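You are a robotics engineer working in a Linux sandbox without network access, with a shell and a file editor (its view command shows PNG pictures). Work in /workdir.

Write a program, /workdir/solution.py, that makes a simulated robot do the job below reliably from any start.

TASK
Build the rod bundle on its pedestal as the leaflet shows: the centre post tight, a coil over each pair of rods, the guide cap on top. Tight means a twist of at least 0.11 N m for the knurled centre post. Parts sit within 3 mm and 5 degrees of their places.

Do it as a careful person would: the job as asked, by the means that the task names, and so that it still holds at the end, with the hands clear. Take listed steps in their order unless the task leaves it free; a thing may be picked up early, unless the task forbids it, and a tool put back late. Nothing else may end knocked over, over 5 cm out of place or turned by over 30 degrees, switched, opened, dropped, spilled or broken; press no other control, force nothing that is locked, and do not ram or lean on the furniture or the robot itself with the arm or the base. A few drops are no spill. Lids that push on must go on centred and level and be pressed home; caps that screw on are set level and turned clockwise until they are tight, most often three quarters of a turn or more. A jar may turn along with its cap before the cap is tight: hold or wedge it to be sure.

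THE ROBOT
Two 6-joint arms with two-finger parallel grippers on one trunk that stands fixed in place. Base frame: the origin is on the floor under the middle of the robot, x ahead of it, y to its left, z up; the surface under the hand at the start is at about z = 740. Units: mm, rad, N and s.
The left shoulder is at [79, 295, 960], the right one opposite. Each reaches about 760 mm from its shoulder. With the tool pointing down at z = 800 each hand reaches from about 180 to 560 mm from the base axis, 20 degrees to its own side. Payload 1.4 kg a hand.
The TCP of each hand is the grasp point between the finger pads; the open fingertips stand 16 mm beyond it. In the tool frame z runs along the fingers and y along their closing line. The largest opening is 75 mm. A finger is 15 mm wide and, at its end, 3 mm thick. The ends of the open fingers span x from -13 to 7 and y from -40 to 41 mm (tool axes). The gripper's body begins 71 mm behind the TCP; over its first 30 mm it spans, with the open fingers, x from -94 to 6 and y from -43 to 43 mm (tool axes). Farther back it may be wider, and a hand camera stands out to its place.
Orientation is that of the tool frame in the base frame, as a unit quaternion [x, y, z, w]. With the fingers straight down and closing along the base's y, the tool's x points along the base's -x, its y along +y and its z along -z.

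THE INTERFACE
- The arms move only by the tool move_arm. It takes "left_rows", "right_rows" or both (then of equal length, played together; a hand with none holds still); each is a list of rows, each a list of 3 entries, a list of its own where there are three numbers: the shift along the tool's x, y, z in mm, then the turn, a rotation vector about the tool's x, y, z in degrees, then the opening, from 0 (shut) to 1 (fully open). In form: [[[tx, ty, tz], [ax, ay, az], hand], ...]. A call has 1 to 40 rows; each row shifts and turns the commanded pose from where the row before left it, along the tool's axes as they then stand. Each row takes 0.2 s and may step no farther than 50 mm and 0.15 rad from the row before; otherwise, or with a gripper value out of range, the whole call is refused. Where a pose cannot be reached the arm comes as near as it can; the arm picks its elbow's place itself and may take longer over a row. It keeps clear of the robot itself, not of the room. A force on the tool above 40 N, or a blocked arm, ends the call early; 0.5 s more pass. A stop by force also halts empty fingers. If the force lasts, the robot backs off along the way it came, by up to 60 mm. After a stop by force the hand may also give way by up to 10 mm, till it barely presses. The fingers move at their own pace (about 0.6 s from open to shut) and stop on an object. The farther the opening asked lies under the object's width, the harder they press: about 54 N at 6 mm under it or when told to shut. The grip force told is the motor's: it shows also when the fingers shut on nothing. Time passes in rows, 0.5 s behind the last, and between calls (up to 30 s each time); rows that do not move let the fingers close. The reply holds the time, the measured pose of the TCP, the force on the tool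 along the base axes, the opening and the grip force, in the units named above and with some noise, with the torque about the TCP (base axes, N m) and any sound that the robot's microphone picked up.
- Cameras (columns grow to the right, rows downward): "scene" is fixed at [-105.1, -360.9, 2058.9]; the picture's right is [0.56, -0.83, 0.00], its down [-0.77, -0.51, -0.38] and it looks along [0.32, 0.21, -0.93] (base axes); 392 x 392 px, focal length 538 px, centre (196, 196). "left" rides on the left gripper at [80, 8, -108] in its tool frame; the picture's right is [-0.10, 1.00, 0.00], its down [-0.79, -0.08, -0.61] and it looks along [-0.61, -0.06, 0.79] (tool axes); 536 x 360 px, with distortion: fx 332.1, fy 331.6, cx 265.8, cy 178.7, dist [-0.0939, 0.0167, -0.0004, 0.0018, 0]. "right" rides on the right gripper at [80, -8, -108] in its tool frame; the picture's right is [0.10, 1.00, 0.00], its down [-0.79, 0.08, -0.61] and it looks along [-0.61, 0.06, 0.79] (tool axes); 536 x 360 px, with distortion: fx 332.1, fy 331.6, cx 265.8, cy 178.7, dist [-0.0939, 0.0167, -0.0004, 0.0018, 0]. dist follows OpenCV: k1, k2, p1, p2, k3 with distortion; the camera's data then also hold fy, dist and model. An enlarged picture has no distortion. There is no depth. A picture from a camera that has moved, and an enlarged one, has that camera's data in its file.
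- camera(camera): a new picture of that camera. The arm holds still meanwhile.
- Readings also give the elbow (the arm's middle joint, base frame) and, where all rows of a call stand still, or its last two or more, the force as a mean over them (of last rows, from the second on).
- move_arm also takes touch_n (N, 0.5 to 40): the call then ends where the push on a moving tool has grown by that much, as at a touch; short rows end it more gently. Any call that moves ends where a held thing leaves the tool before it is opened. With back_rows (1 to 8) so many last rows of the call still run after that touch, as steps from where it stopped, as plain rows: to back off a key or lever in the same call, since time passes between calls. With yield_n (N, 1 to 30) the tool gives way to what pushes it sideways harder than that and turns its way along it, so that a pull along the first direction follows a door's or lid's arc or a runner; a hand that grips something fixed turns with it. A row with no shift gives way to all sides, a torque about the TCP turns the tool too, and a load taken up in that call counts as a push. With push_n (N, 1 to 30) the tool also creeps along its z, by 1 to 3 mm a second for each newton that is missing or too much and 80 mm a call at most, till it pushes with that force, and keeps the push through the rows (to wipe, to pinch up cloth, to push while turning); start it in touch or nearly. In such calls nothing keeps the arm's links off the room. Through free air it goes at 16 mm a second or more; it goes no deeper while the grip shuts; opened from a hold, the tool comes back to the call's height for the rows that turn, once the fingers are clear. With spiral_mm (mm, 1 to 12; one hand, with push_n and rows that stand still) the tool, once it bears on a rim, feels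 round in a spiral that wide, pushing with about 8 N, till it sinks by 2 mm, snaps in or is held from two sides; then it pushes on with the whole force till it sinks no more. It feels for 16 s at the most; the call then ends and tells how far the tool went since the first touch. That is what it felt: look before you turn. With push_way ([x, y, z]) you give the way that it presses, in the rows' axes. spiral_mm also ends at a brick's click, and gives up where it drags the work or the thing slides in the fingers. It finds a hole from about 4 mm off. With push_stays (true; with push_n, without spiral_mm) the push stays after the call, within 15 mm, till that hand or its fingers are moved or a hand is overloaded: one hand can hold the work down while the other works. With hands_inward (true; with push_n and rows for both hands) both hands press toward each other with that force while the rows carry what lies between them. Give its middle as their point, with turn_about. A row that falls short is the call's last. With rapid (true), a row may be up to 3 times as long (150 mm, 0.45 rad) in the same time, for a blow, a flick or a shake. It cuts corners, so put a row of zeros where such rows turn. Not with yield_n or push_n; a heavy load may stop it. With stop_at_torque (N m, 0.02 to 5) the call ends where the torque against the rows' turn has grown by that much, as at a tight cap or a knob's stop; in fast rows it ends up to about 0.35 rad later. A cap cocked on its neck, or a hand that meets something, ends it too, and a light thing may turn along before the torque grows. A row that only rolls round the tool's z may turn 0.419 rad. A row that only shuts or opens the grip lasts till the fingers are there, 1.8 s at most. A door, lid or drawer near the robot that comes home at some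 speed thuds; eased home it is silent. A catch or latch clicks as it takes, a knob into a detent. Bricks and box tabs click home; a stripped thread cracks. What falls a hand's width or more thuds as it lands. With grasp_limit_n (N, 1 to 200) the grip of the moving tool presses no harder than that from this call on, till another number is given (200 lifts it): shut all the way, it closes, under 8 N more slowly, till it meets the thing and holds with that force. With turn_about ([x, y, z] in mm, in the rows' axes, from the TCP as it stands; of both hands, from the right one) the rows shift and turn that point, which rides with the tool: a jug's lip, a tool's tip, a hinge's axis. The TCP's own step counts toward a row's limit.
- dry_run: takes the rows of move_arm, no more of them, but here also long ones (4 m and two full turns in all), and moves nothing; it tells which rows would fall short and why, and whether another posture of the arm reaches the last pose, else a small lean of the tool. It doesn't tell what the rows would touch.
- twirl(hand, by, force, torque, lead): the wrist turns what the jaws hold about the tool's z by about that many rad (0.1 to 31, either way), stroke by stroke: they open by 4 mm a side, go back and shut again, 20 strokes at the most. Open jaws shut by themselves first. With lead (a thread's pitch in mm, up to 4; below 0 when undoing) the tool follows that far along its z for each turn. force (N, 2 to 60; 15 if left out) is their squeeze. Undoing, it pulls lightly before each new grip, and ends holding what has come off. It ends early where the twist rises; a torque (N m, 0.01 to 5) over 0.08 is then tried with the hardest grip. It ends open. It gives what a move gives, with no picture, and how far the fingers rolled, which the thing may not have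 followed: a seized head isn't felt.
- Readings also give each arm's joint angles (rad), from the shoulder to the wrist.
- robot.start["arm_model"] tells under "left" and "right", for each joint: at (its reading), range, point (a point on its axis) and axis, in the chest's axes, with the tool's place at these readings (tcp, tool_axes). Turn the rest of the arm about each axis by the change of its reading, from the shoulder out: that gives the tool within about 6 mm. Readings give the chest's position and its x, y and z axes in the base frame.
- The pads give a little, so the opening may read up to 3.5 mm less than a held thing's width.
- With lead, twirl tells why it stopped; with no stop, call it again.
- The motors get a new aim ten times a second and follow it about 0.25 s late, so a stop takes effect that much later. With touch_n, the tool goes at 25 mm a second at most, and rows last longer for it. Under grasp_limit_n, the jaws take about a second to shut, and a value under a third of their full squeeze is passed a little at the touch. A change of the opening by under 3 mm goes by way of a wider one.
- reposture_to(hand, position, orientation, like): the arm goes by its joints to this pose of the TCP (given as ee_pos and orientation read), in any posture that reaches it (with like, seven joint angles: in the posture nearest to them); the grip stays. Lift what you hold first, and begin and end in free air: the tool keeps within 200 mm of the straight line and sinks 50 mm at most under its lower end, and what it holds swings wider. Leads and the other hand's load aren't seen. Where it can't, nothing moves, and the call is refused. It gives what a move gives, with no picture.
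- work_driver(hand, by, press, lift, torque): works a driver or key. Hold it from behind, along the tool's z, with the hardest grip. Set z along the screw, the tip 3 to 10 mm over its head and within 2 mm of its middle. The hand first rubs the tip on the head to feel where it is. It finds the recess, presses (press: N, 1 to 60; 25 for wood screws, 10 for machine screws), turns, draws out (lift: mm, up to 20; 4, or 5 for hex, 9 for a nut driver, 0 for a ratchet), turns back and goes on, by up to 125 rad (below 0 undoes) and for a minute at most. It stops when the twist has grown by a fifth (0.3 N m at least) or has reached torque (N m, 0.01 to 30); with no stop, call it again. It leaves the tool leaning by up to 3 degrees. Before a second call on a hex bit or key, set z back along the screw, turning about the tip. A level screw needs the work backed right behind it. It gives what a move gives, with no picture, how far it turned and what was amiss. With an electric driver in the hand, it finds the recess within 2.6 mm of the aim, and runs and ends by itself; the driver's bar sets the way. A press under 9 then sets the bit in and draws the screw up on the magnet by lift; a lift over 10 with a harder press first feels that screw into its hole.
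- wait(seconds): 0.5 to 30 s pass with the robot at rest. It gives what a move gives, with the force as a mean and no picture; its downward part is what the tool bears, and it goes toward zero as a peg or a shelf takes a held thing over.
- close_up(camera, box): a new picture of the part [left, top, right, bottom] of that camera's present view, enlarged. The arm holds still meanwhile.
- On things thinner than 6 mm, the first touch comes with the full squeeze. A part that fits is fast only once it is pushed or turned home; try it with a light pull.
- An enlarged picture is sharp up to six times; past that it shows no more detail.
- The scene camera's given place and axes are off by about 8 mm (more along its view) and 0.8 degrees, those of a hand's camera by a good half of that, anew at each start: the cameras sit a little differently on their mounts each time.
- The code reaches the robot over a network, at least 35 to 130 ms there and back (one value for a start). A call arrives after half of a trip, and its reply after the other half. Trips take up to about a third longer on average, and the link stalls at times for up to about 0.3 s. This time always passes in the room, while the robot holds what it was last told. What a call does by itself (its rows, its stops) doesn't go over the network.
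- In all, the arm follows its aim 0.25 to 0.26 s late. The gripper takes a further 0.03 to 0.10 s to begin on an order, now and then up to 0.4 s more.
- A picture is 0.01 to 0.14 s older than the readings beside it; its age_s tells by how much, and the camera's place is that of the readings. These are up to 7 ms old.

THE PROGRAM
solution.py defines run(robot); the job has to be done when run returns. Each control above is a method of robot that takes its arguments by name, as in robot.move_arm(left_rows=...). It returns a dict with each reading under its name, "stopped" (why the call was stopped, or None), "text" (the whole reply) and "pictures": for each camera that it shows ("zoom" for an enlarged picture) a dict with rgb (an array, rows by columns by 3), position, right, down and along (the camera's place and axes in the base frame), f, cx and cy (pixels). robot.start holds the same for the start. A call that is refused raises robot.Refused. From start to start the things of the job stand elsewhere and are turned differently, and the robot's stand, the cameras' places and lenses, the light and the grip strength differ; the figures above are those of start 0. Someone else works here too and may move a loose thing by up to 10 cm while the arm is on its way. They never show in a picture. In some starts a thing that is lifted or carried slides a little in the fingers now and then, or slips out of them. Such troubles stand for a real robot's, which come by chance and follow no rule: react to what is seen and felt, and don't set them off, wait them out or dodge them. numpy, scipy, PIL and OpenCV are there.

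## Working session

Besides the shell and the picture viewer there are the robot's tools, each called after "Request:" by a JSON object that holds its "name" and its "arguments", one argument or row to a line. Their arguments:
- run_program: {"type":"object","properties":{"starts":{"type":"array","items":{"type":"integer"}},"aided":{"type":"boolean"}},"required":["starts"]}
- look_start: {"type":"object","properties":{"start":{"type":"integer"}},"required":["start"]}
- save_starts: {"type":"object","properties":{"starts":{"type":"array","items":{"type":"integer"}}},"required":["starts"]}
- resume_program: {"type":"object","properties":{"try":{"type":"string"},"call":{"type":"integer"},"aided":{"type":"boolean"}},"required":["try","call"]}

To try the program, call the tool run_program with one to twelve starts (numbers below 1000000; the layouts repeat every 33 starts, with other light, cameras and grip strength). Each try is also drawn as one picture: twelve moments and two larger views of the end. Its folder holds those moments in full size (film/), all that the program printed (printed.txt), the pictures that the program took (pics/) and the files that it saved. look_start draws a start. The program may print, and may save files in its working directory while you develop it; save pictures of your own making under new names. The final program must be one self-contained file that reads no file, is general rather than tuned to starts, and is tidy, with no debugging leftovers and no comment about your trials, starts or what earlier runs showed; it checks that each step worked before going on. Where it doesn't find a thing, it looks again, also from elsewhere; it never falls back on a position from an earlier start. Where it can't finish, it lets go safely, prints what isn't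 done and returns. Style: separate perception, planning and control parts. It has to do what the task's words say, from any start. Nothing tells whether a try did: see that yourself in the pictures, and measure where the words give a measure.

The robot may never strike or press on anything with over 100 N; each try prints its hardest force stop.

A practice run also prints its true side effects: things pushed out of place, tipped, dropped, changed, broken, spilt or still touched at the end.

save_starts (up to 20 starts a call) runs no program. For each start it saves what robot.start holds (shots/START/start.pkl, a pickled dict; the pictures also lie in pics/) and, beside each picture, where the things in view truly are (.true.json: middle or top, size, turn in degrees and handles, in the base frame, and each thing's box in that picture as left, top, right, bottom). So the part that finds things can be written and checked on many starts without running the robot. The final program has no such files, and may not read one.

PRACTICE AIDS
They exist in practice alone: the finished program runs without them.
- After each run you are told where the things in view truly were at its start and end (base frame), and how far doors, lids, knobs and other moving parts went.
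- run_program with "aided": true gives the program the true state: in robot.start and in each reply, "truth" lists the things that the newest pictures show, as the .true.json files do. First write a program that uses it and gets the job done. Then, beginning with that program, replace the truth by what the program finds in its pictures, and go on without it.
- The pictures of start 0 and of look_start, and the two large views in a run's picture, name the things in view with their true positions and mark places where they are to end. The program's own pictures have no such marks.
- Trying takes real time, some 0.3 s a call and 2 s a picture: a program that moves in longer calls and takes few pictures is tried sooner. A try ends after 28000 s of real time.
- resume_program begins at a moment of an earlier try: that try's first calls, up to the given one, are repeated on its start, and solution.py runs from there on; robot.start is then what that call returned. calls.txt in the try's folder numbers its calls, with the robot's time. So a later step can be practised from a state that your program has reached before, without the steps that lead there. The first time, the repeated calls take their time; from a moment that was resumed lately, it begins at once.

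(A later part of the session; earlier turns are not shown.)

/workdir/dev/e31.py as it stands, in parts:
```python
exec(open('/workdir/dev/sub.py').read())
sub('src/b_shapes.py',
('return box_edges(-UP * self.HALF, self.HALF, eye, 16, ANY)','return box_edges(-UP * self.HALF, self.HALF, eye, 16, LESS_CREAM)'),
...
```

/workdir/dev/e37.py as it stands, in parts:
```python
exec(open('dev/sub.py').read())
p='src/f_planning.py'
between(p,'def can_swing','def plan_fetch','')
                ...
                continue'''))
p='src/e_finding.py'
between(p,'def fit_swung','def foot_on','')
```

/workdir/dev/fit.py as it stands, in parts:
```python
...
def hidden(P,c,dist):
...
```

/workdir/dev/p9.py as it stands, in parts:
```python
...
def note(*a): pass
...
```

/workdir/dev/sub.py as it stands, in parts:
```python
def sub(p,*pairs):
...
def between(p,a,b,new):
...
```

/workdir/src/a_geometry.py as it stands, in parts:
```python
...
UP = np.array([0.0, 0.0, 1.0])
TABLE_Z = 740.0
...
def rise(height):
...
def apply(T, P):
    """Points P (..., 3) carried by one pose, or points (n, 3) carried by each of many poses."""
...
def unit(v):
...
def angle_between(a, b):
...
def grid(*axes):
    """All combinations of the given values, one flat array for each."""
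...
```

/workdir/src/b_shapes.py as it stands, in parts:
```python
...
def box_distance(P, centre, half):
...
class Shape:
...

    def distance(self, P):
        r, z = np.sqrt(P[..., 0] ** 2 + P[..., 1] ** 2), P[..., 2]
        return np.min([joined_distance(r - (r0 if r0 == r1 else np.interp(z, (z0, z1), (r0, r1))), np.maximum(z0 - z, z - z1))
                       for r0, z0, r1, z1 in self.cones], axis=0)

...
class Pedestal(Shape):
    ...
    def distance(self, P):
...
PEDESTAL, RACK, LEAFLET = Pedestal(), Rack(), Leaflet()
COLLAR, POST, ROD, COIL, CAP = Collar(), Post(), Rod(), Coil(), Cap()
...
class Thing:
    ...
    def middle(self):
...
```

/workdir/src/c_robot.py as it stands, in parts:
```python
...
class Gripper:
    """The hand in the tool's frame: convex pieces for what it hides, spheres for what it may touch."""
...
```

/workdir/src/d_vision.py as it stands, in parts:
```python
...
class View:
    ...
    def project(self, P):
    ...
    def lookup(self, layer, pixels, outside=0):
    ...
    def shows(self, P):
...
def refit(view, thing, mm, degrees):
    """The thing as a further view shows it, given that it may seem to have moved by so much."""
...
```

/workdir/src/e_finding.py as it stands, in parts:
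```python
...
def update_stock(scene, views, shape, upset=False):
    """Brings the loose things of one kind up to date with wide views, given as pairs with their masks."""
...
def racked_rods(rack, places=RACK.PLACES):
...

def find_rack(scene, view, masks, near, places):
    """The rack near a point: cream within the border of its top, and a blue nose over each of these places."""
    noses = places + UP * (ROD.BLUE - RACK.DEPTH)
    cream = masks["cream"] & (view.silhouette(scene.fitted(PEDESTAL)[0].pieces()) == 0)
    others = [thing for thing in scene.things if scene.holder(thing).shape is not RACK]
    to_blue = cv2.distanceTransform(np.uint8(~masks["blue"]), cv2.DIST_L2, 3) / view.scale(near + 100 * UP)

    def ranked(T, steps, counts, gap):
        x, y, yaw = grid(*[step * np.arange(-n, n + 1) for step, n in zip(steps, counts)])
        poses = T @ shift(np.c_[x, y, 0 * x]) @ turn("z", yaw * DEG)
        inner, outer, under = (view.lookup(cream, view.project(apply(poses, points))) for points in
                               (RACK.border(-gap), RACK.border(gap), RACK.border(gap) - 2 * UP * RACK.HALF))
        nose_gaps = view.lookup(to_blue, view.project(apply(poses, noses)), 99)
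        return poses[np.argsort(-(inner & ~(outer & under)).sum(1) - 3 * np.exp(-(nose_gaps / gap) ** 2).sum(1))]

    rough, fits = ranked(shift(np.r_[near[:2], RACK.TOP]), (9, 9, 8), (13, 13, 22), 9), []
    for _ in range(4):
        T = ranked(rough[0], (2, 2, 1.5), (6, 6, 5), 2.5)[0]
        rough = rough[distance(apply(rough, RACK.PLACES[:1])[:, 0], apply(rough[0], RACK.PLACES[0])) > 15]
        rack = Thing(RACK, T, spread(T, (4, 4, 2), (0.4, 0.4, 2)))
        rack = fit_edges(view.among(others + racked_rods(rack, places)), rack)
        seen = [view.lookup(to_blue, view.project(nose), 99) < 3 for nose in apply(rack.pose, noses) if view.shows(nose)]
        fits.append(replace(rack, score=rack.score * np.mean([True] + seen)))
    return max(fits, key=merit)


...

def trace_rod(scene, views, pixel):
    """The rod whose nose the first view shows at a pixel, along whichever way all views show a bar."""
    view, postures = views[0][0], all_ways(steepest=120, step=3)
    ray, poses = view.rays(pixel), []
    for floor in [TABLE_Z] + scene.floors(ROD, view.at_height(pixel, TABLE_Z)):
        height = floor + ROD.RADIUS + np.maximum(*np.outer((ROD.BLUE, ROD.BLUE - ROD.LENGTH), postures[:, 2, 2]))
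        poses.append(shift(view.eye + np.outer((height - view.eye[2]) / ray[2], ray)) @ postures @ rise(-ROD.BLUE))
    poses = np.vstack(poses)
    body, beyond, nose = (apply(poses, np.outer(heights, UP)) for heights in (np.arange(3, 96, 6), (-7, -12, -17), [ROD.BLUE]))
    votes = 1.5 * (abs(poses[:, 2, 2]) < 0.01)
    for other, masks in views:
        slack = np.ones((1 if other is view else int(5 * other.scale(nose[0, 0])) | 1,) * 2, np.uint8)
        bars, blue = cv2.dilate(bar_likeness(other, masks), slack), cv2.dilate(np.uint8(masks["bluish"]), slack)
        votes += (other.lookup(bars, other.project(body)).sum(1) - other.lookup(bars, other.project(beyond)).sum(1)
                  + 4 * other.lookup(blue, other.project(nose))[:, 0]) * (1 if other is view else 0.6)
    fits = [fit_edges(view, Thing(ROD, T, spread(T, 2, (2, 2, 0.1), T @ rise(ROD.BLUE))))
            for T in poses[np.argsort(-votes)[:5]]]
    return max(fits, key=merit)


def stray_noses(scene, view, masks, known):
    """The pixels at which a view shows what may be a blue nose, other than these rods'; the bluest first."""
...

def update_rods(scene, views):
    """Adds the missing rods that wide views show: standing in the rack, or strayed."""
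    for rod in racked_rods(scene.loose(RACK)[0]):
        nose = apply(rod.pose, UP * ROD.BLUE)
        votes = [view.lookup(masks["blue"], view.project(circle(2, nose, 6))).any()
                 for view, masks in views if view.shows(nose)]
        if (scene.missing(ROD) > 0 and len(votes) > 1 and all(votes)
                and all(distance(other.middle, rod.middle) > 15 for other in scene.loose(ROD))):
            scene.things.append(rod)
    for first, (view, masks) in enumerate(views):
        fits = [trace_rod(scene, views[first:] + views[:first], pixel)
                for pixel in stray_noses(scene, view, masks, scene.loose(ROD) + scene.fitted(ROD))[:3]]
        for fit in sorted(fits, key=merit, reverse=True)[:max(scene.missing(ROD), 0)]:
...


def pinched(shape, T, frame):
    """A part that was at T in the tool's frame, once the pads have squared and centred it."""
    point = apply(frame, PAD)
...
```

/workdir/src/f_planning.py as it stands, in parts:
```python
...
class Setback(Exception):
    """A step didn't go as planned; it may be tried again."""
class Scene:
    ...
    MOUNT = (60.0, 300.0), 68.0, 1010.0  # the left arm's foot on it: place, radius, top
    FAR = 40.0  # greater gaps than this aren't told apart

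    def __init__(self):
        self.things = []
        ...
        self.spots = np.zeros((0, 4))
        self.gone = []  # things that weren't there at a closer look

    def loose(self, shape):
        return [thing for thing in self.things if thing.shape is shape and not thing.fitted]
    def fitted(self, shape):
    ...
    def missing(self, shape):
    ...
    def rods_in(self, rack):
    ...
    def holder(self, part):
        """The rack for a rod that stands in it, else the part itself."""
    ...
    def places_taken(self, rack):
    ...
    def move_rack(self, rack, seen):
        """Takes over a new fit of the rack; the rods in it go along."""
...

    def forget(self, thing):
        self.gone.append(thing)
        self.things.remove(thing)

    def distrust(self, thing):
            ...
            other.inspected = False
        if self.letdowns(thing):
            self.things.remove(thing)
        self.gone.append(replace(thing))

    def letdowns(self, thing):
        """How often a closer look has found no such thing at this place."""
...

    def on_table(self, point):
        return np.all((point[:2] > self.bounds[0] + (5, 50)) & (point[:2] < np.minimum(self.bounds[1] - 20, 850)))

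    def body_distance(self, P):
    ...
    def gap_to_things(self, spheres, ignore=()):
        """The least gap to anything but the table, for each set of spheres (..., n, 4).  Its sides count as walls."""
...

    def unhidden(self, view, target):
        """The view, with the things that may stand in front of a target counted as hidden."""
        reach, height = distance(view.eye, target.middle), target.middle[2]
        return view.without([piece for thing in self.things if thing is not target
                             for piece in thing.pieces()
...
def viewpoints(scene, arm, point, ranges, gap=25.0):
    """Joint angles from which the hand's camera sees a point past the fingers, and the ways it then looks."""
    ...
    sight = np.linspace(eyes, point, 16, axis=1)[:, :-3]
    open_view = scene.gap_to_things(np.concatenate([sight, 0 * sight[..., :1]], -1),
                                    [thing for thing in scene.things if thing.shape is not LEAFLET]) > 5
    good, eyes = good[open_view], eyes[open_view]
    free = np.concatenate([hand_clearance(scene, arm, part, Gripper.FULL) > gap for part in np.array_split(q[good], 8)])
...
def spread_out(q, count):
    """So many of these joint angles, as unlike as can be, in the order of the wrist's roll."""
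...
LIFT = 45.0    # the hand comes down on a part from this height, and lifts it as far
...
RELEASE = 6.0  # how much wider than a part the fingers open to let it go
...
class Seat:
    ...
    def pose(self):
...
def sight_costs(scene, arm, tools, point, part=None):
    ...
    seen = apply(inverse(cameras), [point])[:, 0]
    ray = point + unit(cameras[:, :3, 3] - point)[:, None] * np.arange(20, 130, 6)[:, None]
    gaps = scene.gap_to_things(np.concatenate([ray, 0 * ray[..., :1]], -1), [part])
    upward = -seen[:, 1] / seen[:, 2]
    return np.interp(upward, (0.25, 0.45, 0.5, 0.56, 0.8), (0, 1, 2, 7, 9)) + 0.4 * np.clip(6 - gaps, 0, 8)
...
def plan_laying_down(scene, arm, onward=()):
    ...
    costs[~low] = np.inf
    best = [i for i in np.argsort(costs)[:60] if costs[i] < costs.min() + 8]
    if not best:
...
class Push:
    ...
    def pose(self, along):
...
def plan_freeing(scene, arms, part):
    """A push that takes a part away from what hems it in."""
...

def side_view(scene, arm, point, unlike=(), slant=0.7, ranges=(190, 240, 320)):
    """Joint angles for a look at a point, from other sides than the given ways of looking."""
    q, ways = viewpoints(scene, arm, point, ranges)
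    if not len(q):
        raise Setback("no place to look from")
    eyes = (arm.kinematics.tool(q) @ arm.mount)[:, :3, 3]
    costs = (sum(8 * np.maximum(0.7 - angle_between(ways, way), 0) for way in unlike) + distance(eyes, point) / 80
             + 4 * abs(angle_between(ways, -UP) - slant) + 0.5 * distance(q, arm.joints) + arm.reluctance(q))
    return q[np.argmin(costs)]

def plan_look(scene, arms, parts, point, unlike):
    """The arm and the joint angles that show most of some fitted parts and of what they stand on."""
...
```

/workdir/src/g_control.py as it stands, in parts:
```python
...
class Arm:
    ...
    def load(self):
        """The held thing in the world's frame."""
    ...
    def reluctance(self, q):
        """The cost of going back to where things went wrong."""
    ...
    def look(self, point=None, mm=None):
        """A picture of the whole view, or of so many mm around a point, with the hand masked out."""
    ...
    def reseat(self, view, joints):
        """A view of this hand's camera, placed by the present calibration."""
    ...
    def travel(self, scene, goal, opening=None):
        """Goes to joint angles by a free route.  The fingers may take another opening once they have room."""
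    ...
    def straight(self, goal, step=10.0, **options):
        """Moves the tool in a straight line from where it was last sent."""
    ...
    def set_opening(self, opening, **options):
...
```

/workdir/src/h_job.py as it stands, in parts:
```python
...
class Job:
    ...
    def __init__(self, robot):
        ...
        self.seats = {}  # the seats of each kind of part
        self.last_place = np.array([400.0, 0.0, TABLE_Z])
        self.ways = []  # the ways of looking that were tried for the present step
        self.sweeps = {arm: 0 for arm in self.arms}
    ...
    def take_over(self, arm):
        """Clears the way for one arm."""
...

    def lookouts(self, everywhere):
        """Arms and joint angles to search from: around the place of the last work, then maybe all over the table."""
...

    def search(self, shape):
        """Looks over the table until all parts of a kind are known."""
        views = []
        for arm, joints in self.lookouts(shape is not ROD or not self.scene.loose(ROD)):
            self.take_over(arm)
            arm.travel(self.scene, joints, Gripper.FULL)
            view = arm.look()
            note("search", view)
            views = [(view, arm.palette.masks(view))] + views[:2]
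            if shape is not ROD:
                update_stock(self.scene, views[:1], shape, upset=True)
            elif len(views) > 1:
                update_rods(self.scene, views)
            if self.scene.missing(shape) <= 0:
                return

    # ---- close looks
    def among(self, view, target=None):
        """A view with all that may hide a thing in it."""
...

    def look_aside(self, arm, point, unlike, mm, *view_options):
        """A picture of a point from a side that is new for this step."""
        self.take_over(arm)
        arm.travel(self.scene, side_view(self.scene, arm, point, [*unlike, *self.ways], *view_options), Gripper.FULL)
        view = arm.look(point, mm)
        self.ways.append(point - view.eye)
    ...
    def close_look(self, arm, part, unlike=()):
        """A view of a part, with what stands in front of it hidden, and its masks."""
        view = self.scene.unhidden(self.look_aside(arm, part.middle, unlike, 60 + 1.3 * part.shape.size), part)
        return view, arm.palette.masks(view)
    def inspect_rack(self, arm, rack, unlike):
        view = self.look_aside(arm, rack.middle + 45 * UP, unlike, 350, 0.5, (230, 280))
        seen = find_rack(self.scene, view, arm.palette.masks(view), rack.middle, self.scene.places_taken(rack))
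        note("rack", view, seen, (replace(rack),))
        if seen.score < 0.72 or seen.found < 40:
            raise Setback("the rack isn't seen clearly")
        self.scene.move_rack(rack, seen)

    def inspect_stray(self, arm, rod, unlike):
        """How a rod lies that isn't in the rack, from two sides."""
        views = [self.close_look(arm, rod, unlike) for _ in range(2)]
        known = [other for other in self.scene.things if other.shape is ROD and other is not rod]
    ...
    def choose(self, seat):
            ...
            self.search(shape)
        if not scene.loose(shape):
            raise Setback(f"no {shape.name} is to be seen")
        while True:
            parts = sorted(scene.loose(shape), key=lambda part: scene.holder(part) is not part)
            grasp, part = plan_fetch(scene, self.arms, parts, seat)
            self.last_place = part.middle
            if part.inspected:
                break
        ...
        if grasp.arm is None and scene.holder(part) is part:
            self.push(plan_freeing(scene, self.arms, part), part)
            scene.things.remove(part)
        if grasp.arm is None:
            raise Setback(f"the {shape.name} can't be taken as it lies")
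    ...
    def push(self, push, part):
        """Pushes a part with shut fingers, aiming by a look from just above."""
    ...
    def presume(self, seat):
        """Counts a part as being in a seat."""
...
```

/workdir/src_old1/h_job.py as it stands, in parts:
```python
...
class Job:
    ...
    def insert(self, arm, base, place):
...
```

```bash
cd /workdir; sed -n 341,700p src/h_job.py; cat dev/hooks.py dev/m2.py dev/m5.py dev/sub.py
```

```text
        arm.bearing = shape.weight
        arm.straight(rise(LIFT) @ arm.tool)

    # ---- fitting a part
    def line_up(self, arm, seat):
        """Looks at the held part and its seat.  Gives the view, the seat as seen, and how far its mouth lies aside."""
        mouth = apply(seat.pose, seat.shape.foot + UP * seat.entry)
        points = np.vstack([*arm.load.pieces(), circle(40, mouth, 12), circle(40, mouth - 30 * UP, 12)])
        view = arm.look((points.min(0) + points.max(0)) / 2, 0.75 * distance(points.min(0), points.max(0)))
        self.check_hold(arm, view)
        base = seat.base and self.see(view, seat.base, 1.5, 0.5)
        seen = replace(seat, base=base) if base and base.score > 0.5 and base.found > 25 else seat
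        leans = []
        for rod in seat.rods:
            upright = seen.pose @ inverse(seat.pose) @ shift(rod.pose[:3, 3])
            fit = fit_edges(self.among(view, rod), Thing(ROD, upright, spread(upright, 0.7, (1.5, 1.5, 0.1))))
            note("tip", self.among(view, rod), fit, fit.top - apply(upright, UP * ROD.LENGTH))
            if fit.score > 0.5 and fit.found > 12:
                leans.append(fit.top - apply(upright, UP * ROD.LENGTH))
        return view, seen, np.mean(leans or [np.zeros(3)], axis=0) * (1, 1, 0)

    def stand_beside(self, arm, view, mouth):
        """Where a rod that was pressed down stands, if it is seen to have missed the hole."""
        foot, end = arm.load.pose[:3, 3], foot_on(view, arm.load.pose, mouth[2])
        note("foot", None if end is None else end - mouth, foot - mouth)
        if end is None or distance(end, mouth) < (4.5 if foot[2] < mouth[2] - 7 else 2.3):
            return None
        if 10 < distance(end, foot) < 30:
            swung = apply(inverse(arm.tool), end + 4 * unit(foot - end))
            arm.held = replace(arm.held, pose=with_foot_at(arm.held.pose, swung))
            note("grounded", view, arm.load, end - foot)
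        return end

    def enter(self, arm, seat):
        """Pecks with the held part until it sinks into its seat; a look at each miss corrects the aim.

        Gives the seat as it was last seen and the pose of the tool for it, or nothing."""
        before = arm.load
        view, seen, aside = self.line_up(arm, seat)
        aim = shift(aside) @ rise(seat.entry) @ seen.pose @ inverse(arm.held.pose)
        inside, lowest = max(seat.entry - 5, seat.entry / 2, 3), aim[2, 3] - 10
        arm.anchor()
        for peck in range(self.PECKS):
            if distance(arm.load.middle, before.middle) > 5 or angle_between(arm.load.pose[:3, 2], before.pose[:3, 2]) > 4 * DEG:
                break
            arm.peck(aim)
            note("peck", arm.load.pose[:3, 3] - (rise(seat.entry) @ seen.pose)[:3, 3], arm.force)
            before = arm.load
            if seat.shape is ROD or seen.height(arm.load) >= inside + 2.5:
                view, seen, aside = self.line_up(arm, seat)
            mouth = apply(seen.pose, seat.shape.foot + UP * seat.entry) + aside
            in_air = seen.height(arm.load) > seat.entry + 2.5 and arm.tool[2, 3] < aim[2, 3] - 3
            beside = self.stand_beside(arm, view, mouth) if seat.shape is ROD and not in_air else None
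            if beside is None and inside <= seen.height(arm.load) < (seat.entry + 2 if seat.shape is ROD else inside + 2.5):
                aim_low, before = rise(-10.0) @ aim, None
                arm.straight(aim_low)
                note("more", arm.load.pose[:3, 3] - (rise(seat.entry) @ seen.pose)[:3, 3], arm.force)
                before = arm.load
                if seat.shape is ROD or seen.height(arm.load) >= inside:
                    view, seen, aside = self.line_up(arm, seat)
            if beside is None and seen.height(arm.load) < inside:
                return seen, shift(-aside / 2) @ rise(-seat.entry) @ aim
            if in_air:
                aim = rise(max(-4.0, lowest - aim[2, 3])) @ aim
            foot = apply(arm.load.pose, seat.shape.foot)
            stray = 1.1 * np.sqrt(max(peck - 1, 0)) * turn("z", 2.4 * peck)[:3, 0]
            miss = ((foot if beside is None else beside) - mouth - stray) * (1, 1, 0)
            yaw = untwist(inverse(arm.load.pose) @ seen.pose)[5]
            note("miss", miss, yaw / DEG, beside is None, in_air)
            aim = shift(-miss) @ turned_about(aim, turn("z", yaw), foot)
        return None, None

    def sink(self, arm, seat, goal, drop):
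        """Lowers a part that has entered its seat, down to where it is let go; tells whether it got there."""
        arm.bearing = seat.shape.weight if drop else arm.bearing
        start = max(seat.entry - 8, drop)
        for level in np.linspace(start, drop, int(np.ceil((start - drop) / 35)) + 1)[1:]:
            arm.straight(rise(level) @ goal, 7.0)
            note("sink", arm.load.pose[:3, 3] - seat.pose[:3, 3], level, arm.force)
            if seat.height(arm.load) > level + 9:
                return False
        if seat.shape is CAP:
            arm.bearing = CAP.weight
            arm.settle(rise(2.0) @ goal, 0.9, PAD, 3)
            arm.straight(rise(-2.5) @ arm.kinematics.tool(arm.wanted))
            note("centred", arm.load.pose[:3, 3] - seat.pose[:3, 3], arm.force)
        return True

    def place(self, arm, seat):
        """Puts the held part into a seat and lets it go."""
        for attempt in range(3):
            held, drop, cost = plan_seating(self.scene, arm, seat)
            if not np.isfinite(cost):
                raise Setback(f"the {seat.shape.name} can't be fitted as it is held")
            arm.held = held
            note("place", seat.shape.name, seat.pose[:3, 3], drop, cost)
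            arm.travel(self.scene, arm.kinematics.joints(rise(seat.entry + HOVER) @ seat.pose @ inverse(held.pose)))
            seen, goal = self.enter(arm, seat)
            if seen and self.sink(arm, seen, goal, drop):
                break
            arm.bearing = seat.shape.weight
            arm.straight(rise(max(seat.entry + HOVER - seat.height(arm.load), 0.0)) @ arm.kinematics.tool(arm.wanted))
        else:
            raise Setback(f"the {seat.shape.name} doesn't go in")
        arm.relax()
        arm.held = None
        arm.set_opening(arm.width + 1 + RELEASE)
        arm.anchor()
        self.presume(seat)
        arm.straight(rise(seat.clear_height(drop) - drop) @ arm.tool)

    def presume(self, seat):
        """Counts a part as being in a seat."""
        seat.part = Thing(seat.shape, seat.pose, spread(seat.pose, 1.0, 1.0), inspected=True,
                          fitted=seat in self.seats[seat.shape])
        self.scene.things.append(seat.part)

    def lay_down(self, arm, onward=()):
        """Puts the held part on the table in whatever way it sits in the fingers."""
        goal = plan_laying_down(self.scene, arm, onward)
        arm.travel(self.scene, arm.kinematics.joints(rise(LIFT) @ goal))
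        arm.anchor()
        arm.straight(goal, 6.0)
        self.last_place, arm.held, arm.bearing = arm.load.middle, None, 0.0
        arm.set_opening(arm.width + 1 + RELEASE)
        arm.straight(rise(LIFT) @ goal)

    def deliver(self, seat):
        """Brings a part to a seat, if need be by way of a resting place; gives the arm that put it there."""
        for _ in range(4):
            if not any(arm.held for arm in self.arms):
                self.take(*self.choose(seat))
            arm = next(arm for arm in self.arms if arm.held)
            hold = [Grasp(0.0, arm, inverse(arm.held.pose), arm.width, arm.width)]
            onward = that_seat(self.scene, all_grasps(self.arms, seat.shape), seat)
            way, goal = plan_delivery(self.scene, hold, onward, seat)
            if way.arm is None:
                self.lay_down(arm, onward)
                continue
            self.place(arm, goal)
            if goal is seat:
                return arm
        raise Setback(f"the {seat.shape.name} can't be brought to its place")

    def verify(self, seat, arm=None):
        """Makes sure that a part sits in its seat, first from where the arm that has worked on it stands."""
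        seat.doubt()
        if arm and not seat.shape.limits:
            self.confirm(self.aligned(arm.look(seat.part.middle, 190)), seat)
        if self.review([seat], arm):
            self.scene.things.remove(seat.part)
            self.last_place, seat.part = seat.part.middle, None
            raise Setback(f"the {seat.shape.name} isn't in its place")

    def correct(self, seat):
        """Pushes a part that has come to rest askew or off the middle, until it sits well."""
        extra = 0.0
        for _ in range(4 if seat.shape.limits else 0):
            push, before = plan_correction(self.scene, self.arms, seat, extra), seat.part.pieces()[0]
            if push is None or push.arm is None:
                return
            self.push(push, seat.part)
            self.verify(seat, push.arm)
            extra = extra + 1.2 if distance(seat.part.pieces()[0], before).max() < 1 else 0.0

    def fit(self, seat):
        self.verify(seat, None if seat.part else self.deliver(seat))
        self.correct(seat)

    # ---- tightening the post
    def tighten(self, arm, post):
        """Turns the post by small steps with the hardest grip; tells whether the twist rose to TIGHT."""
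        arm.set_opening(0, grasp_limit_n=200)
        arm.relax()
        twists = [0.0]
        while len(twists) < 14 and np.mean(twists[-2:]) < self.TIGHT:
            turned = turned_about(arm.kinematics.tool(arm.wanted), turn("z", -3 * DEG), post.middle)
            arm.follow([arm.kinematics.joints(turned)], rest=2, may_stop=True)
            twists.append(arm.moment[2])
        note("tighten", np.array(twists) * 100)
        arm.relax()
        arm.set_opening(POST.LOOSE)
        return np.mean(twists[-2:]) >= self.TIGHT

    def screw_down(self, seat):
        """Turns the post, stroke by stroke, until it is tight; gives the arm that did it."""
        post = seat.part
        arm, tools = plan_stroke(self.scene, self.arms, post)
        note("stroke", arm.side, len(tools))
        self.take_over(arm)
        arm.travel(self.scene, arm.kinematics.joints(rise(LIFT) @ tools[0]), POST.LOOSE)
        arm.anchor()
        arm.straight(tools[0])
        start, turns, tight, stroke = seat.place[2, 3], 0.0, False, tools
        while turns < 7 and not tight:
            arm.settle(stroke[0], 2.0, PAD, 2)
            arm.set_opening(0, grasp_limit_n=20)
            if abs(arm.width + 1 - POST.grips[0].width) > 3:
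                arm.set_opening(POST.LOOSE)
                raise Setback("the fingers missed the post")
            reply = arm.follow(arm.kinematics.joints(rise(-3.0) @ stroke[2::2]), rest=2, rapid=True, stop_at_torque=0.08,
                               may_stop=True)
            reached = int(np.argmin(angle_between(tools[:, :3, 1], arm.tool[:3, 1])))
            turns += max(reached, 10) * STROKE_STEP / 360
            note("turn", turns, reply["stopped"] is not None, arm.width, arm.moment * 100)
            seat.place = rise(max(start - turns * POST.LEAD, COLLAR.HUB))
            post.pose, stroke = seat.pose, rise(seat.place[2, 3] - start) @ tools
            arm.relax()
            arm.set_opening(POST.LOOSE)
            arm.anchor()
            arm.follow(arm.kinematics.joints(stroke[:reached + 1:2][::-1]), rapid=True)
            if reply["stopped"] or start - turns * POST.LEAD < COLLAR.HUB - 0.4:
                arm.settle(stroke[0], 1.5, PAD, 2)
                tight = self.tighten(arm, post)
        arm.anchor()
        arm.straight(rise(LIFT) @ arm.tool)
        if not tight:
            raise Setback("the post doesn't get tight")
        seat.place = rise(COLLAR.HUB)
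        post.pose = seat.pose
        return arm

    def screw_on(self, seat):
        if seat.part is None:
            seat.place = rise(COLLAR.HUB + POST.THREAD)
        self.fit(seat)
        arm = self.screw_down(seat)
        self.verify(seat, arm)
        self.seats[COLLAR][0].doubt()
        self.review(self.seats[COLLAR], arm)

    # ---- setbacks
    def recover(self, seat):
        """Finds out whether the hands still hold what they took.  What slipped over its seat may be in it."""
        for arm in self.arms:
            arm.anchor()
            if arm.held is not None:
                arm.follow([], rest=2)
                if not arm.holds:
                    self.last_place, arm.held, arm.bearing = arm.load.middle, None, 0.0
                    if seat and distance(self.last_place[:2], seat.pose[:2, 3]) < 20:
                        self.presume(seat)

    def persist(self, step, *seats):
        """Does a step, for a seat if one is given, and tries it anew after a setback."""
        self.ways, reason = [], None
        for arm in self.arms:
            arm.shunned = []
        for _ in range(self.TRIES):
            try:
                if reason:
                    self.recover(*seats or [None])
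                return step(*seats)
            except (Setback, np.linalg.LinAlgError) as setback:
                reason = str(setback)
                print(f"Setback: {reason}")
                for arm in self.arms:
                    arm.shunned.append(arm.goal)
        raise Unfinished(reason)

    def leave(self):
        """Sets down what a hand still holds, and takes both hands away."""
        for arm in self.arms:
            if arm.holds:
                self.lay_down(arm)
        for arm in sorted(self.arms, key=lambda arm: abs(arm.tool[1, 3])):
            self.park(arm)

    # ---- the leaflet's steps
    def mount(self, shape):
        self.seats[shape] = plan_seats(self.scene, self.arms, shape)
        for seat in self.seats[shape]:
            self.persist(self.screw_on if shape is POST else self.fit, seat)

    def look_over(self):
        """Checks that the parts with a loose fit still sit well, now that all are on."""
        seats = self.seats[COIL] + self.seats[CAP]
        for seat in seats:
            seat.doubt()
        if self.review(seats):
            raise Unfinished("a part isn't seen in its place")
        for seat in seats:
            self.correct(seat)
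            note("final", seat.shape.name, seat.offset, seat.skew / DEG)
        if any(np.linalg.norm(seat.offset) > 3 or abs(seat.skew) > 5 * DEG for seat in seats):
            raise Unfinished("a part doesn't sit well")


def run(robot):
    job = Job(robot)
    steps = [("finding the parts", job.persist, job.prepare)]
    steps += [(f"fitting the {shape.name}" + "s" * (shape.count > 1), job.mount, shape)
              for shape in (COLLAR, POST, ROD, COIL, CAP)]
    steps += [("the last check", job.persist, job.look_over)]
    try:
        while steps:
            _, step, argument = steps[0]
            step(argument)
            steps.pop(0)
        print("The rod bundle is built.")
    except Exception as failure:
        print(f"Stopped: {failure}.  Not done: {', '.join(name for name, *_ in steps)}.")
    try:
        job.persist(job.leave)
    except Unfinished as failure:
        print(f"The hands could not be taken away: {failure}.")

# ---------------- development only
import pickle, time, traceback, sys, io, zlib, base64
np.set_printoptions(precision=2,suppress=True,linewidth=200)
class Tap:
    def __init__(s,robot): s.robot=robot; s.Refused=robot.Refused; s.start=robot.start; s.n=0; s.log=[]; s.truth={}; s.t=0; s.see(robot.start)
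    def see(s,r):
        s.t=r.get('t',s.t)
        if 'truth' in r: s.last_truth=r['truth']
    def __getattr__(s,name):
        if name.startswith('_') or name in('last_truth',): raise AttributeError(name)
        def call(**kw):
            s.n+=1; t=time.time(); r=getattr(s.robot,name)(**kw); s.see(r); SPENT[name]=SPENT.get(name,0)+round(time.time()-t,2)
            r['real']=time.time()-t; s.log.append((name,kw,r))
            if r.get('stopped') or 'short' in r.get('text','') or (name!='close_up' and set(kw)-{'left_rows','right_rows'} and VERBOSE): print(f'   [{s.n}] {name}',{k:v for k,v in kw.items() if 'rows' not in k},'STOP:',r.get('stopped'),'|',' / '.join(l for l in r['text'].split('\n') if not l.startswith(('left_','right_','chest','t:')))[:400])
            return r
        return call
VERBOSE=False; SPENT={}
NOTES=[]
class _P(pickle.Pickler):
    def persistent_id(s,o):
        if isinstance(o,Tap): return 'robot'
        for n in('PEDESTAL','RACK','LEAFLET','COLLAR','POST','ROD','COIL','CAP'):
            if o is globals()[n]: return n
        if isinstance(o,type) and globals().get(o.__name__) is o and o.__module__==Job.__module__: return o.__name__
    def reducer_override(s,o):
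        if not isinstance(o,type) and type(o).__module__==Job.__module__ and hasattr(o,'__dict__') and not callable(o):
            d=o.__dict__
            if isinstance(o,View): d=dict(d,image=d['image'].astype(np.float16))
            return (object.__new__,(type(o),),d)
        return NotImplemented
def dumps(o):
    f=io.BytesIO(); _P(f).dump(o); return f.getvalue()
def loads(b,robot=None):
    class U(pickle.Unpickler):
        def persistent_load(s,p): return robot if p=='robot' else globals()[p]
    return U(io.BytesIO(b)).load()
def _fix(s,d):
    s.__dict__.update(d); s.image=s.image.astype(np.float32)
View.__setstate__=_fix
View.__copy__=lambda s:(lambda o:(o.__dict__.update(s.__dict__),o)[1])(object.__new__(View))
def save(name,o): open(name,'wb').write(dumps(o))
def note(tag,*a):
    out=[]
    for x in a:
        if isinstance(x,View): NOTES.append((tag,ROBOT.n,x,next((y for y in a if isinstance(y,Thing)),None),[y for y in a if isinstance(y,tuple)]))
        elif isinstance(x,tuple): pass
        elif isinstance(x,Thing): out.append(f'{x.shape.name} {x.middle.round(1)} tilt {x.tilt/DEG:.1f} sc {x.score:.2f}/{x.found}')
        elif isinstance(x,Grasp):
            z=x.frame[:3,2]; out.append(f'{x.arm.side} cost {x.cost:.1f} w {x.width:.0f}/{x.opening:.0f} pitch {np.arctan2(np.hypot(z[0],z[1]),-z[2])/DEG*(1 if x.frame[2,0]<=0 else -1):.0f} h {apply(x.frame,PAD)[2]:.0f}')
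        elif isinstance(x,np.ndarray) and x.shape==(6,): out.append(str(np.r_[x[:3],x[3:]/DEG].round(1)))
        elif isinstance(x,np.ndarray): out.append(str(x.round(1)))
        elif isinstance(x,float): out.append(f'{x:.2f}')
        else: out.append(str(x))
    print(f'[{ROBOT.n} {ROBOT.t:.0f}s] {tag}:',' '.join(out))
def finish(robot,t0):
    save('notes.pkl',NOTES); pickle.dump((robot.start,[(n,k,{a:b for a,b in r.items() if a!='pictures'}) for n,k,r in robot.log]),open('log.pkl','wb'))
    print('real',round(time.time()-t0),'sim',robot.t,'calls',robot.n,{k:round(v) for k,v in SPENT.items()})
def begin(robot,resume=None):
    global ROBOT
    ROBOT=robot=Tap(robot)
    if resume:
        robot.n,job=loads(open(resume,'rb').read(),robot)
        return robot,job
    return robot,Job(robot)
def checkpoint(job): save(f'job_{ROBOT.n}.pkl',(ROBOT.n,job)); print('checkpoint',ROBOT.n)
def rest(job,shapes=None):
    for shape in shapes or (COLLAR,POST,ROD,COIL,CAP):
        if shape not in job.seats: job.seats[shape]=plan_seats(job.scene,job.arms,shape)
        for seat in job.seats[shape]:
            if seat.part is None:
                job.persist(job.screw_on if shape is POST else job.fit,seat); checkpoint(job)
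    job.persist(job.look_over)
    job.persist(job.leave)
    print('BUILT')
def run(robot):
    t0=time.time(); robot,job=begin(robot)
    try:
        job.persist(job.prepare); checkpoint(job)
        for t in job.scene.things:
            if t.shape is not ROD: note('stock',t)
        rest(job)
    except Exception: traceback.print_exc(file=sys.stdout)
    finish(robot,t0)
DROPS=[0.0,0.5,0.9,0.3,0.7,1.0,0.2,0.6]
def run(robot):
    t0=time.time(); robot,job=begin(robot)
    todo=[]
    travel=Arm.travel
    def dropping(arm,scene,goal,opening=None):
        if todo and arm.held is not None and arm.held.shape is ROD:
            f=todo.pop()
            part=arm.joints+(goal-arm.joints)*f
            T=arm.kinematics.tool(part); top=max(T[2,3],arm.tool[2,3],arm.kinematics.tool(goal)[2,3]+(25 if f>0.4 else 0))
            travel(arm,scene,arm.kinematics.joints(rise(top-T[2,3])@T))
            arm.set_opening(14); arm.set_opening(0); note('DROPPED',f,arm.load)
        travel(arm,scene,goal,opening)
    Arm.travel=dropping
    try:
        job.persist(job.prepare); checkpoint(job)
        for t in job.scene.things: note('stock',t)
        job.mount(COLLAR); checkpoint(job)
        job.seats[ROD]=plan_seats(job.scene,job.arms,ROD)
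        for seat,f in list(zip(job.seats[ROD],DROPS))[:5]:
            todo[:]=[f]
            try: job.persist(job.fit,seat)
            except Unfinished as e: print('UNFINISHED',e)
            checkpoint(job)
            if robot.t>900: break
    except Exception: traceback.print_exc(file=sys.stdout)
    finish(robot,t0)
def sub(p,*pairs):
    s=open(p).read()
    for a,b in pairs:
        assert s.count(a)==1,(p,a,s.count(a))
        s=s.replace(a,b)
    open(p,'w').write(s)
def between(p,a,b,new):
    s=open(p).read(); i=s.index(a); j=s.index(b,i) if b else len(s)
    open(p,'w').write(s[:i]+new+s[j:])
```

```bash
cd /workdir; rm -rf src_old7; cp -r src src_old7; cat > dev/e38.py <<'EOF'
import sys; sys.path.insert(0,'dev')
from sub import *
F='src/f_planning.py'; E='src/e_finding.py'; H='src/h_job.py'; B='src/b_shapes.py'
sub(F,('''    FAR = 40.0  # greater gaps than this aren't told apart
''','''    FAR = 40.0  # greater gaps than this aren't told apart
    CELLS = np.stack(grid(np.arange(190, 720, 20.0), np.arange(-590, 591, 20.0), [TABLE_Z + 4]), -1)
'''),
('''        self.gone = []  # things that weren't there at a closer look
''','''        self.gone = []  # things that weren't there at a closer look
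        self.chances = np.ones(len(self.CELLS))  # how likely a missing part is to lie at each cell of the table
'''),
('''    def forget(self, thing):
        self.gone.append(thing)
        self.things.remove(thing)
''','''    def lose(self, thing):
        """It is no longer known where a thing lies, but it is likely to be near where it was."""
        self.things = [other for other in self.things if other is not thing]
        self.chances = 1 + 100 * np.exp(-(distance(self.CELLS[:, :2], thing.middle[:2]) / 110) ** 2)

    def forget(self, thing):
        """A close look has shown that a thing isn't there."""
        self.gone.append(thing)
        self.lose(thing)
'''),
('''        if self.letdowns(thing):
            self.things.remove(thing)
''','''        if self.letdowns(thing):
            self.lose(thing)
'''),
('''    def on_table(self, point):
        return np.all((point[:2] > self.bounds[0] + (5, 50)) & (point[:2] < np.minimum(self.bounds[1] - 20, 850)))
''','''    def on_table(self, P):
        return np.all((P[..., :2] > self.bounds[0] + (5, 50)) & (P[..., :2] < np.minimum(self.bounds[1] - 20, 850)), -1)
'''),
('''    def unhidden(self, view, target):
        """The view, with the things that may stand in front of a target counted as hidden."""
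        reach, height = distance(view.eye, target.middle), target.middle[2]
''','''    def gaps_at(self, P, ignore=()):
        """The same for each of some points."""
        return self.gap_to_things(np.concatenate([P, 0 * P[..., :1]], -1)[..., None, :], ignore)

    def sight_gaps(self, eyes, P, ignore=()):
        """How near the line of sight from each eye to each point passes by things."""
        P = np.array(P)[:, None]
        return self.gaps_at(P + unit(eyes[:, None, None] - P) * np.arange(20, 130, 6)[:, None], ignore).min(-1)

    def unhidden(self, view, target=None):
        """The view, with the things that may stand in front of a target, or of the table, counted as hidden."""
        reach, height = (distance(view.eye, target.middle), target.middle[2]) if target else (np.inf, TABLE_Z)
'''),
('''    open_view = scene.gap_to_things(np.concatenate([sight, 0 * sight[..., :1]], -1),
                                    [thing for thing in scene.things if thing.shape is not LEAFLET]) > 5
''','''    open_view = scene.gaps_at(sight, [thing for thing in scene.things if thing.shape is not LEAFLET]).min(1) > 5
'''),
('''    ray = point + unit(cameras[:, :3, 3] - point)[:, None] * np.arange(20, 130, 6)[:, None]
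    gaps = scene.gap_to_things(np.concatenate([ray, 0 * ray[..., :1]], -1), [part])
''','''    gaps = scene.sight_gaps(cameras[:, :3, 3], [point], [part])[:, 0]
'''),
('''def side_view(scene, arm, point, unlike=(), slant=0.7, ranges=(190, 240, 320)):
    """Joint angles for a look at a point, from other sides than the given ways of looking."""
    q, ways = viewpoints(scene, arm, point, ranges)
''','''def side_view(scene, arm, thing, point, unlike, slant=0.7, ranges=(190, 240, 320)):
    """Joint angles for an open look at a point of a thing, from other sides than the given ways of looking."""
    q, ways = viewpoints(scene, arm, point, ranges)
'''),
('''    costs = (sum(8 * np.maximum(0.7 - angle_between(ways, way), 0) for way in unlike) + distance(eyes, point) / 80
''','''    hidden = scene.sight_gaps(eyes, np.linspace(2 * thing.middle - thing.top, thing.top, 5), [thing, *scene.rods_in(thing)]) < 2
    costs = (sum(8 * np.maximum(0.7 - angle_between(ways, way), 0) for way in unlike) + distance(eyes, point) / 80
             + 6 * hidden.mean(1)
'''),
('''def plan_look(scene''','''def plan_search(scene, arms):
    """The arm and the joint angles that show most of where a missing part may lie, and how well they show each cell."""
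    cells = scene.CELLS
    chances = scene.chances * scene.on_table(cells) * (scene.gaps_at(cells) > 0)
    likeliest = cells[np.argmax(np.exp(-(distance(cells[:, None], cells) / 100) ** 2) @ chances)]
    options = []
    for arm in arms:
        for point in (likeliest, 0.7 * likeliest + 0.3 * cells.mean(0)):
            for joints in spread_out(viewpoints(scene, arm, point, (280, 360))[0], 25):
                view = scene.unhidden(arm.reseat(arm.first_view, joints))
                clear = (view.shows(cells) * np.interp(distance(cells, view.eye), (330, 600), (1, 0))
                         * np.interp(angle_between(view.eye - cells, UP), (0.6, 1.2), (1, 0)))
                gain = clear @ chances * np.exp(-0.08 * (distance(joints, arm.joints) + arm.reluctance(joints)))
                options.append((gain, arm, joints, np.maximum(clear, 0.4 * (distance(cells, likeliest) < 100))))
    if not options:
        raise Setback("no place to look from")
    return max(options, key=lambda option: option[0])[1:]


def plan_look(scene'''),
('[:60] if costs','[:40] if costs'))
sub(E,('''        seen = [view.lookup(to_blue, view.project(nose), 99) < 3 for nose in apply(rack.pose, noses) if view.shows(nose)]
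        fits.append(replace(rack, score=rack.score * np.mean([True] + seen)))
''','''        absent = sum(nose_absent(view, masks, rod) for rod in racked_rods(rack, places))
        fits.append(replace(rack, score=rack.score * 0.88 ** absent))
'''),
('''def find_rack(scene''','''def nose_absent(view, masks, rod):
    """Whether a view shows the place of a rod's nose with nothing blue at it."""
    nose = apply(rod.pose, UP * ROD.BLUE)
    around = nose + np.stack(grid(*[(-3, 0, 3)] * 3), -1)
    return bool(view.shows(nose)) and not view.lookup(masks["blue"], view.project(around)).any()


def find_rack(scene'''),
('''def trace_rod(scene''','''def may_rest(scene, poses):
    """Whether a rod could rest at each pose: clear of other things, and level, upright or leaning on one of them."""
    axis = apply(poses, np.outer(np.linspace(5, ROD.LENGTH - 5, 12), UP))
    gaps = scene.gaps_at(axis, [rod for rod in scene.loose(ROD) if scene.holder(rod) is rod])
    leans = np.where(axis[..., 2] > np.percentile(axis[..., 2], 30, axis=1, keepdims=True), gaps, np.inf).min(1) < 10
    return (gaps.min(1) > -2) & (leans | (abs(poses[:, 2, 2]) < 0.08) | (poses[:, 2, 2] > 0.998))


def trace_rod(scene'''),
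('''    votes = 1.5 * (abs(poses[:, 2, 2]) < 0.01)
''','''    votes = 1.5 * (abs(poses[:, 2, 2]) < 0.01) + 6 * may_rest(scene, poses)
'''))
between(E,'def update_rods','def pinched','''def update_rods(scene, view, masks):
    """Adds the missing rods that a wide view shows: standing in the rack, or strayed."""
    for rod in racked_rods(scene.loose(RACK)[0]):
        if (scene.missing(ROD) > 0 and not nose_absent(view, masks, rod)
                and all(distance(other.middle, rod.middle) > 15 for other in scene.loose(ROD))):
            fit = refit(view.among(scene.things), rod, 2.0, 1.0)
            if fit.score > 0.7 + 0.1 * scene.letdowns(fit) and fit.found > 15:
                scene.things.append(rod)
    fits = [trace_rod(scene, [(view, masks)], pixel)
            for pixel in stray_noses(scene, view, masks, scene.loose(ROD) + scene.fitted(ROD))[:3]]
    for fit in sorted(fits, key=merit, reverse=True)[:max(scene.missing(ROD), 0)]:
        if fit.score > 0.65 + 0.1 * scene.letdowns(fit) and fit.found > 45:
            scene.things.append(fit)


''')
between(H,'    def lookouts','    # ---- close looks','''    def search(self, shape):
        """Looks over the table, the likeliest places first, until all parts of a kind are known."""
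        for _ in range(3 if self.scene.loose(shape) else 9):
            arm, joints, clear = plan_search(self.scene, self.arms)
            self.take_over(arm)
            arm.travel(self.scene, joints, Gripper.FULL)
            view = arm.look()
            note("search", view)
            self.scene.chances *= 1 - 0.7 * clear
            if shape is ROD:
                update_rods(self.scene, view, arm.palette.masks(view))
            else:
                update_stock(self.scene, [(view, arm.palette.masks(view))], shape, upset=True)
            if self.scene.missing(shape) <= 0:
                return

''')
sub(H,('''        self.last_place = np.array([400.0, 0.0, TABLE_Z])
''',''),
('''    def look_aside(self, arm, point, unlike, mm, *view_options):
        """A picture of a point from a side that is new for this step."""
        self.take_over(arm)
        arm.travel(self.scene, side_view(self.scene, arm, point, [*unlike, *self.ways], *view_options), Gripper.FULL)
''','''    def look_aside(self, arm, thing, point, unlike, mm, *view_options):
        """A picture of a point of a thing, from a side that is new for this step."""
        self.take_over(arm)
        arm.travel(self.scene, side_view(self.scene, arm, thing, point, [*unlike, *self.ways], *view_options), Gripper.FULL)
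'''),
('self.look_aside(arm, part.middle, unlike','self.look_aside(arm, part, part.middle, unlike'),
('''        view = self.look_aside(arm, rack.middle + 45 * UP, unlike, 350, 0.5, (230, 280))
        seen = find_rack(self.scene, view, arm.palette.masks(view), rack.middle, self.scene.places_taken(rack))
''','''        view = self.look_aside(arm, rack, rack.middle + 45 * UP, unlike, 350, 0.5, (230, 280))
        masks = arm.palette.masks(view)
        seen = find_rack(self.scene, view, masks, rack.middle, self.scene.places_taken(rack))
'''),
('''        self.scene.move_rack(rack, seen)
''','''        self.scene.move_rack(rack, seen)
        for rod in self.scene.rods_in(rack):
            if nose_absent(view, masks, rod):
                self.scene.forget(rod)
'''),
('''        if not scene.loose(shape):
            raise Setback(f"no {shape.name} is to be seen")
        while True:
            parts =''','''        while True:
            if not scene.loose(shape):
                raise Setback(f"no {shape.name} is to be seen")
            parts ='''),
('''            self.last_place = part.middle
            if part.inspected''','''            if part.inspected'''),
('''            self.push(plan_freeing(scene, self.arms, part), part)
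            scene.things.remove(part)
''','''            self.push(plan_freeing(scene, self.arms, part), part)
            scene.lose(part)
'''),
('''                aim_low, before = rise(-10.0) @ aim, None
                arm.straight(aim_low)
''','''                arm.straight(rise(-10.0) @ aim)
'''),
('''            if seat.height(arm.load) > level + 9:''','''            if seat.height(arm.load) > level + min(0.4 * (seat.entry - level), 9):'''),
('''        self.last_place, arm.held, arm.bearing = arm.load.middle, None, 0.0
        arm.set_opening(arm.width + 1 + RELEASE)
        arm.straight(rise(LIFT) @ goal)
''','''        self.scene.lose(arm.load)
        arm.held, arm.bearing = None, 0.0
        arm.set_opening(arm.width + 1 + RELEASE)
        arm.straight(rise(LIFT) @ goal)
'''),
('''            self.scene.things.remove(seat.part)
            self.last_place, seat.part = seat.part.middle, None
''','''            self.scene.lose(seat.part)
            seat.part = None
'''),
('''                    self.last_place, arm.held, arm.bearing = arm.load.middle, None, 0.0
                    if seat and distance(self.last_place[:2], seat.pose[:2, 3]) < 20:
                        self.presume(seat)
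''','''                    self.scene.lose(arm.load)
                    if seat and distance(arm.load.middle[:2], seat.pose[:2, 3]) < 20:
                        self.presume(seat)
                    arm.held, arm.bearing = None, 0.0
'''))
sub(B,('''    def distance(self, P):
        return box_distance(P, -UP * self.HALF, self.HALF)
''','''    def distance(self, P):
        depth = (self.TOP - TABLE_Z) / 2
        return box_distance(P, -UP * depth, np.r_[self.HALF[:2], depth])
'''))
EOF
python dev/e38.py; grep -n "last_place\|lookouts" src/*.py; cat dev/lib.py; cat dev/p9.py; cat dev/show.py; ls runs | tail -8; ls runs/028_start38 | head -30
```

```text
import glob,pickle,sys,time,os,json
for _f in sorted(glob.glob('/workdir/src/*.py')): exec(compile(open(_f).read(),_f,'exec'))
np.set_printoptions(precision=2,suppress=True,linewidth=220)
def draw(v,th,sc=1.5,gam=.7,im=None):
    if im is None:
        im=cv2.resize((255*(np.clip(v.image,0,255)/255.)**gam).astype('uint8'),None,fx=sc,fy=sc,interpolation=cv2.INTER_CUBIC)
        cs,_=cv2.findContours(cv2.resize(v.hidden,None,fx=sc,fy=sc,interpolation=cv2.INTER_NEAREST),cv2.RETR_LIST,cv2.CHAIN_APPROX_NONE); cv2.drawContours(im,cs,-1,(90,90,255),1)
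    if th is None: return im
    E=visible_edges(v,th.shape,th.pose)
    if len(E)==0: return im
    q,n,w=match_edges(v,th.pose,E,3); p=v.project(apply(th.pose,E[:,:3])); e=((q-p)*n).sum(1)
    for p,e,w in zip(p,e,w): cv2.circle(im,tuple(int(x) for x in (p+.5)*sc),1,(0,255,0) if abs(e)<1.2 and w>.3 else (255,0,0),-1)
    return im
def label(im,t,at=(4,14)): cv2.putText(im,t,at,cv2.FONT_HERSHEY_SIMPLEX,.45,(255,255,0),1); return im
def sheet(ims,cols,out='v/a.png'):
    h=max(i.shape[0] for i in ims);w=max(i.shape[1] for i in ims); W=np.zeros((h*((len(ims)+cols-1)//cols),w*cols,3),'uint8')
    for j,i in enumerate(ims): W[j//cols*h:j//cols*h+i.shape[0],j%cols*w:j%cols*w+i.shape[1]]=i
    cv2.imwrite(out,W[:,:,::-1])
def learn(make,p,data,rounds=4,fixed=(),sig=1.):
    """make(p,D)->shape; data: dicts v,th(prior). shared dimensions"""
    names=list(p)
    for rnd in range(rounds):
        H=np.diag([1e9 if n in fixed else sig**-2 for n in names]);b=np.zeros(len(p))
        for D in data:
            v=D['v']; M=make(p,D); th=fit_edges(v,Thing(M,D['th'].pose,D['cov'])); D['th']=th; T=th.pose; c=apply(inverse(T),v.eye)
            E0=M.edges(c); Ev=visible_edges(v,M,T)
            if len(Ev)<12: continue
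            vis=(abs(E0[:,None,:3]-Ev[None,:,:3]).sum(2)<1e-9).any(1)
            q,n,w=match_edges(v,T,E0[vis],5 if rnd<rounds-2 else 3)
            res=lambda T,E:((q-v.project(apply(T,E[vis][:,:3])))*n).sum(1)
            e=res(T,E0); Es=[make({**p,k:p[k]+1e-4},D).edges(c) for k in names]
            if any(len(E)!=len(E0) for E in Es): continue
            Jp=np.array([(res(T,E)-e)/1e-4 for E in Es]).T; Jt=np.array([(res(T@twist(1e-5*x),E0)-e)/1e-5 for x in np.eye(6)]).T
            W=np.sqrt(w/(1+(e/(3 if rnd<rounds-2 else 1.2))**2)**2); Jp*=W[:,None];Jt*=W[:,None];e=e*W
            K=np.linalg.solve(Jt.T@Jt+np.linalg.inv(D['cov']),Jt.T@Jp); H+=Jp.T@Jp-Jp.T@Jt@K; b-=Jp.T@e-K.T@(Jt.T@e)
        p={k:p[k]+x for k,x in zip(names,np.linalg.solve(H,b))}
    print({k:round(float(x),2) for k,x in p.items()},'score',np.mean([D['th'].score for D in data]).round(3)); return p
def sub(cls):
    def make(p,D=None):
        s=cls.__new__(cls); s.__dict__.update(p); s.__init__(); return s
    return make
def reading_pose(r,side): return pose(Rotation.from_quat(r[side+'_orientation']).as_matrix(),r[side+'_ee_pos'])
exec(open('/workdir/dev/hooks.py').read())
exec(open('/workdir/dev/lib.py').read())
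def note(*a): pass
n,job=loads(open('runs/027_start58/job_385.pkl','rb').read()); sc=job.scene
sc.things=[t for t in sc.things if t.fitted or t.shape is not ROD]
N=loads(open('runs/027_start58/notes.pkl','rb').read())
start,log=pickle.load(open('runs/027_start58/log.pkl','rb'))
def truth(n):
    return [t['centre'] for t in log[n-1][2]['truth'] if 'tipped' in t['name'] and t['centre'][2]<800]
pal=job.arms[0].palette
S=[(n,v) for tag,n,v,*_ in N if tag=='search' and n>215]
ims=[]
for (n0,a),(n1,b) in zip(S,S[1:]):
    if n1-n0>4: continue
    views=[(v,pal.masks(v)) for v in (b,a)]
    t=time.time(); px=stray_noses(sc,*views[0],sc.fitted(ROD))
    if n1<380: px=[p for p in px if b.at_height(p,744)[0]>640 and abs(b.at_height(p,744)[1]-50)<40]
    for p in px[:3]:
        f=trace_rod(sc,views,p); print(n1,truth(n1),f.middle-(8.5,0,0),round(f.tilt/DEG),round(f.score,2),f.found,round(time.time()-t,1))
        if n1>380: ims+=[label(draw(b,f,1.),str(n1)),np.uint8(np.dstack([bar_likeness(*views[0])]*3)*255)]
    if not px: print(n1,truth(n1),'none')
sheet(ims[:12],3)
exec(open('/workdir/dev/lib.py').read())
N=loads(open(sys.argv[1]+'/notes.pkl','rb').read())
if len(sys.argv)>2:
    lo,hi=map(int,sys.argv[2].split('-')); N=[n for n in N if lo<=n[1]<=hi]
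if len(sys.argv)>3: N=[n for n in N if n[0] in sys.argv[3].split(',')]
sheet([label(draw(v,th,1.),f'{n} {tag} {th.score if th else 0:.2f}') for tag,n,v,th,*_ in N[:12]],3)
023_start29
024_start29
025_start0
026_start18
026_start25
027_start51
027_start58
028_start38
calls.txt
film
film.png
job_123.pkl
job_180.pkl
job_302.pkl
job_361.pkl
job_428.pkl
job_53.pkl
job_73.pkl
log.pkl
notes.pkl
pics
printed.txt
solution.py
```

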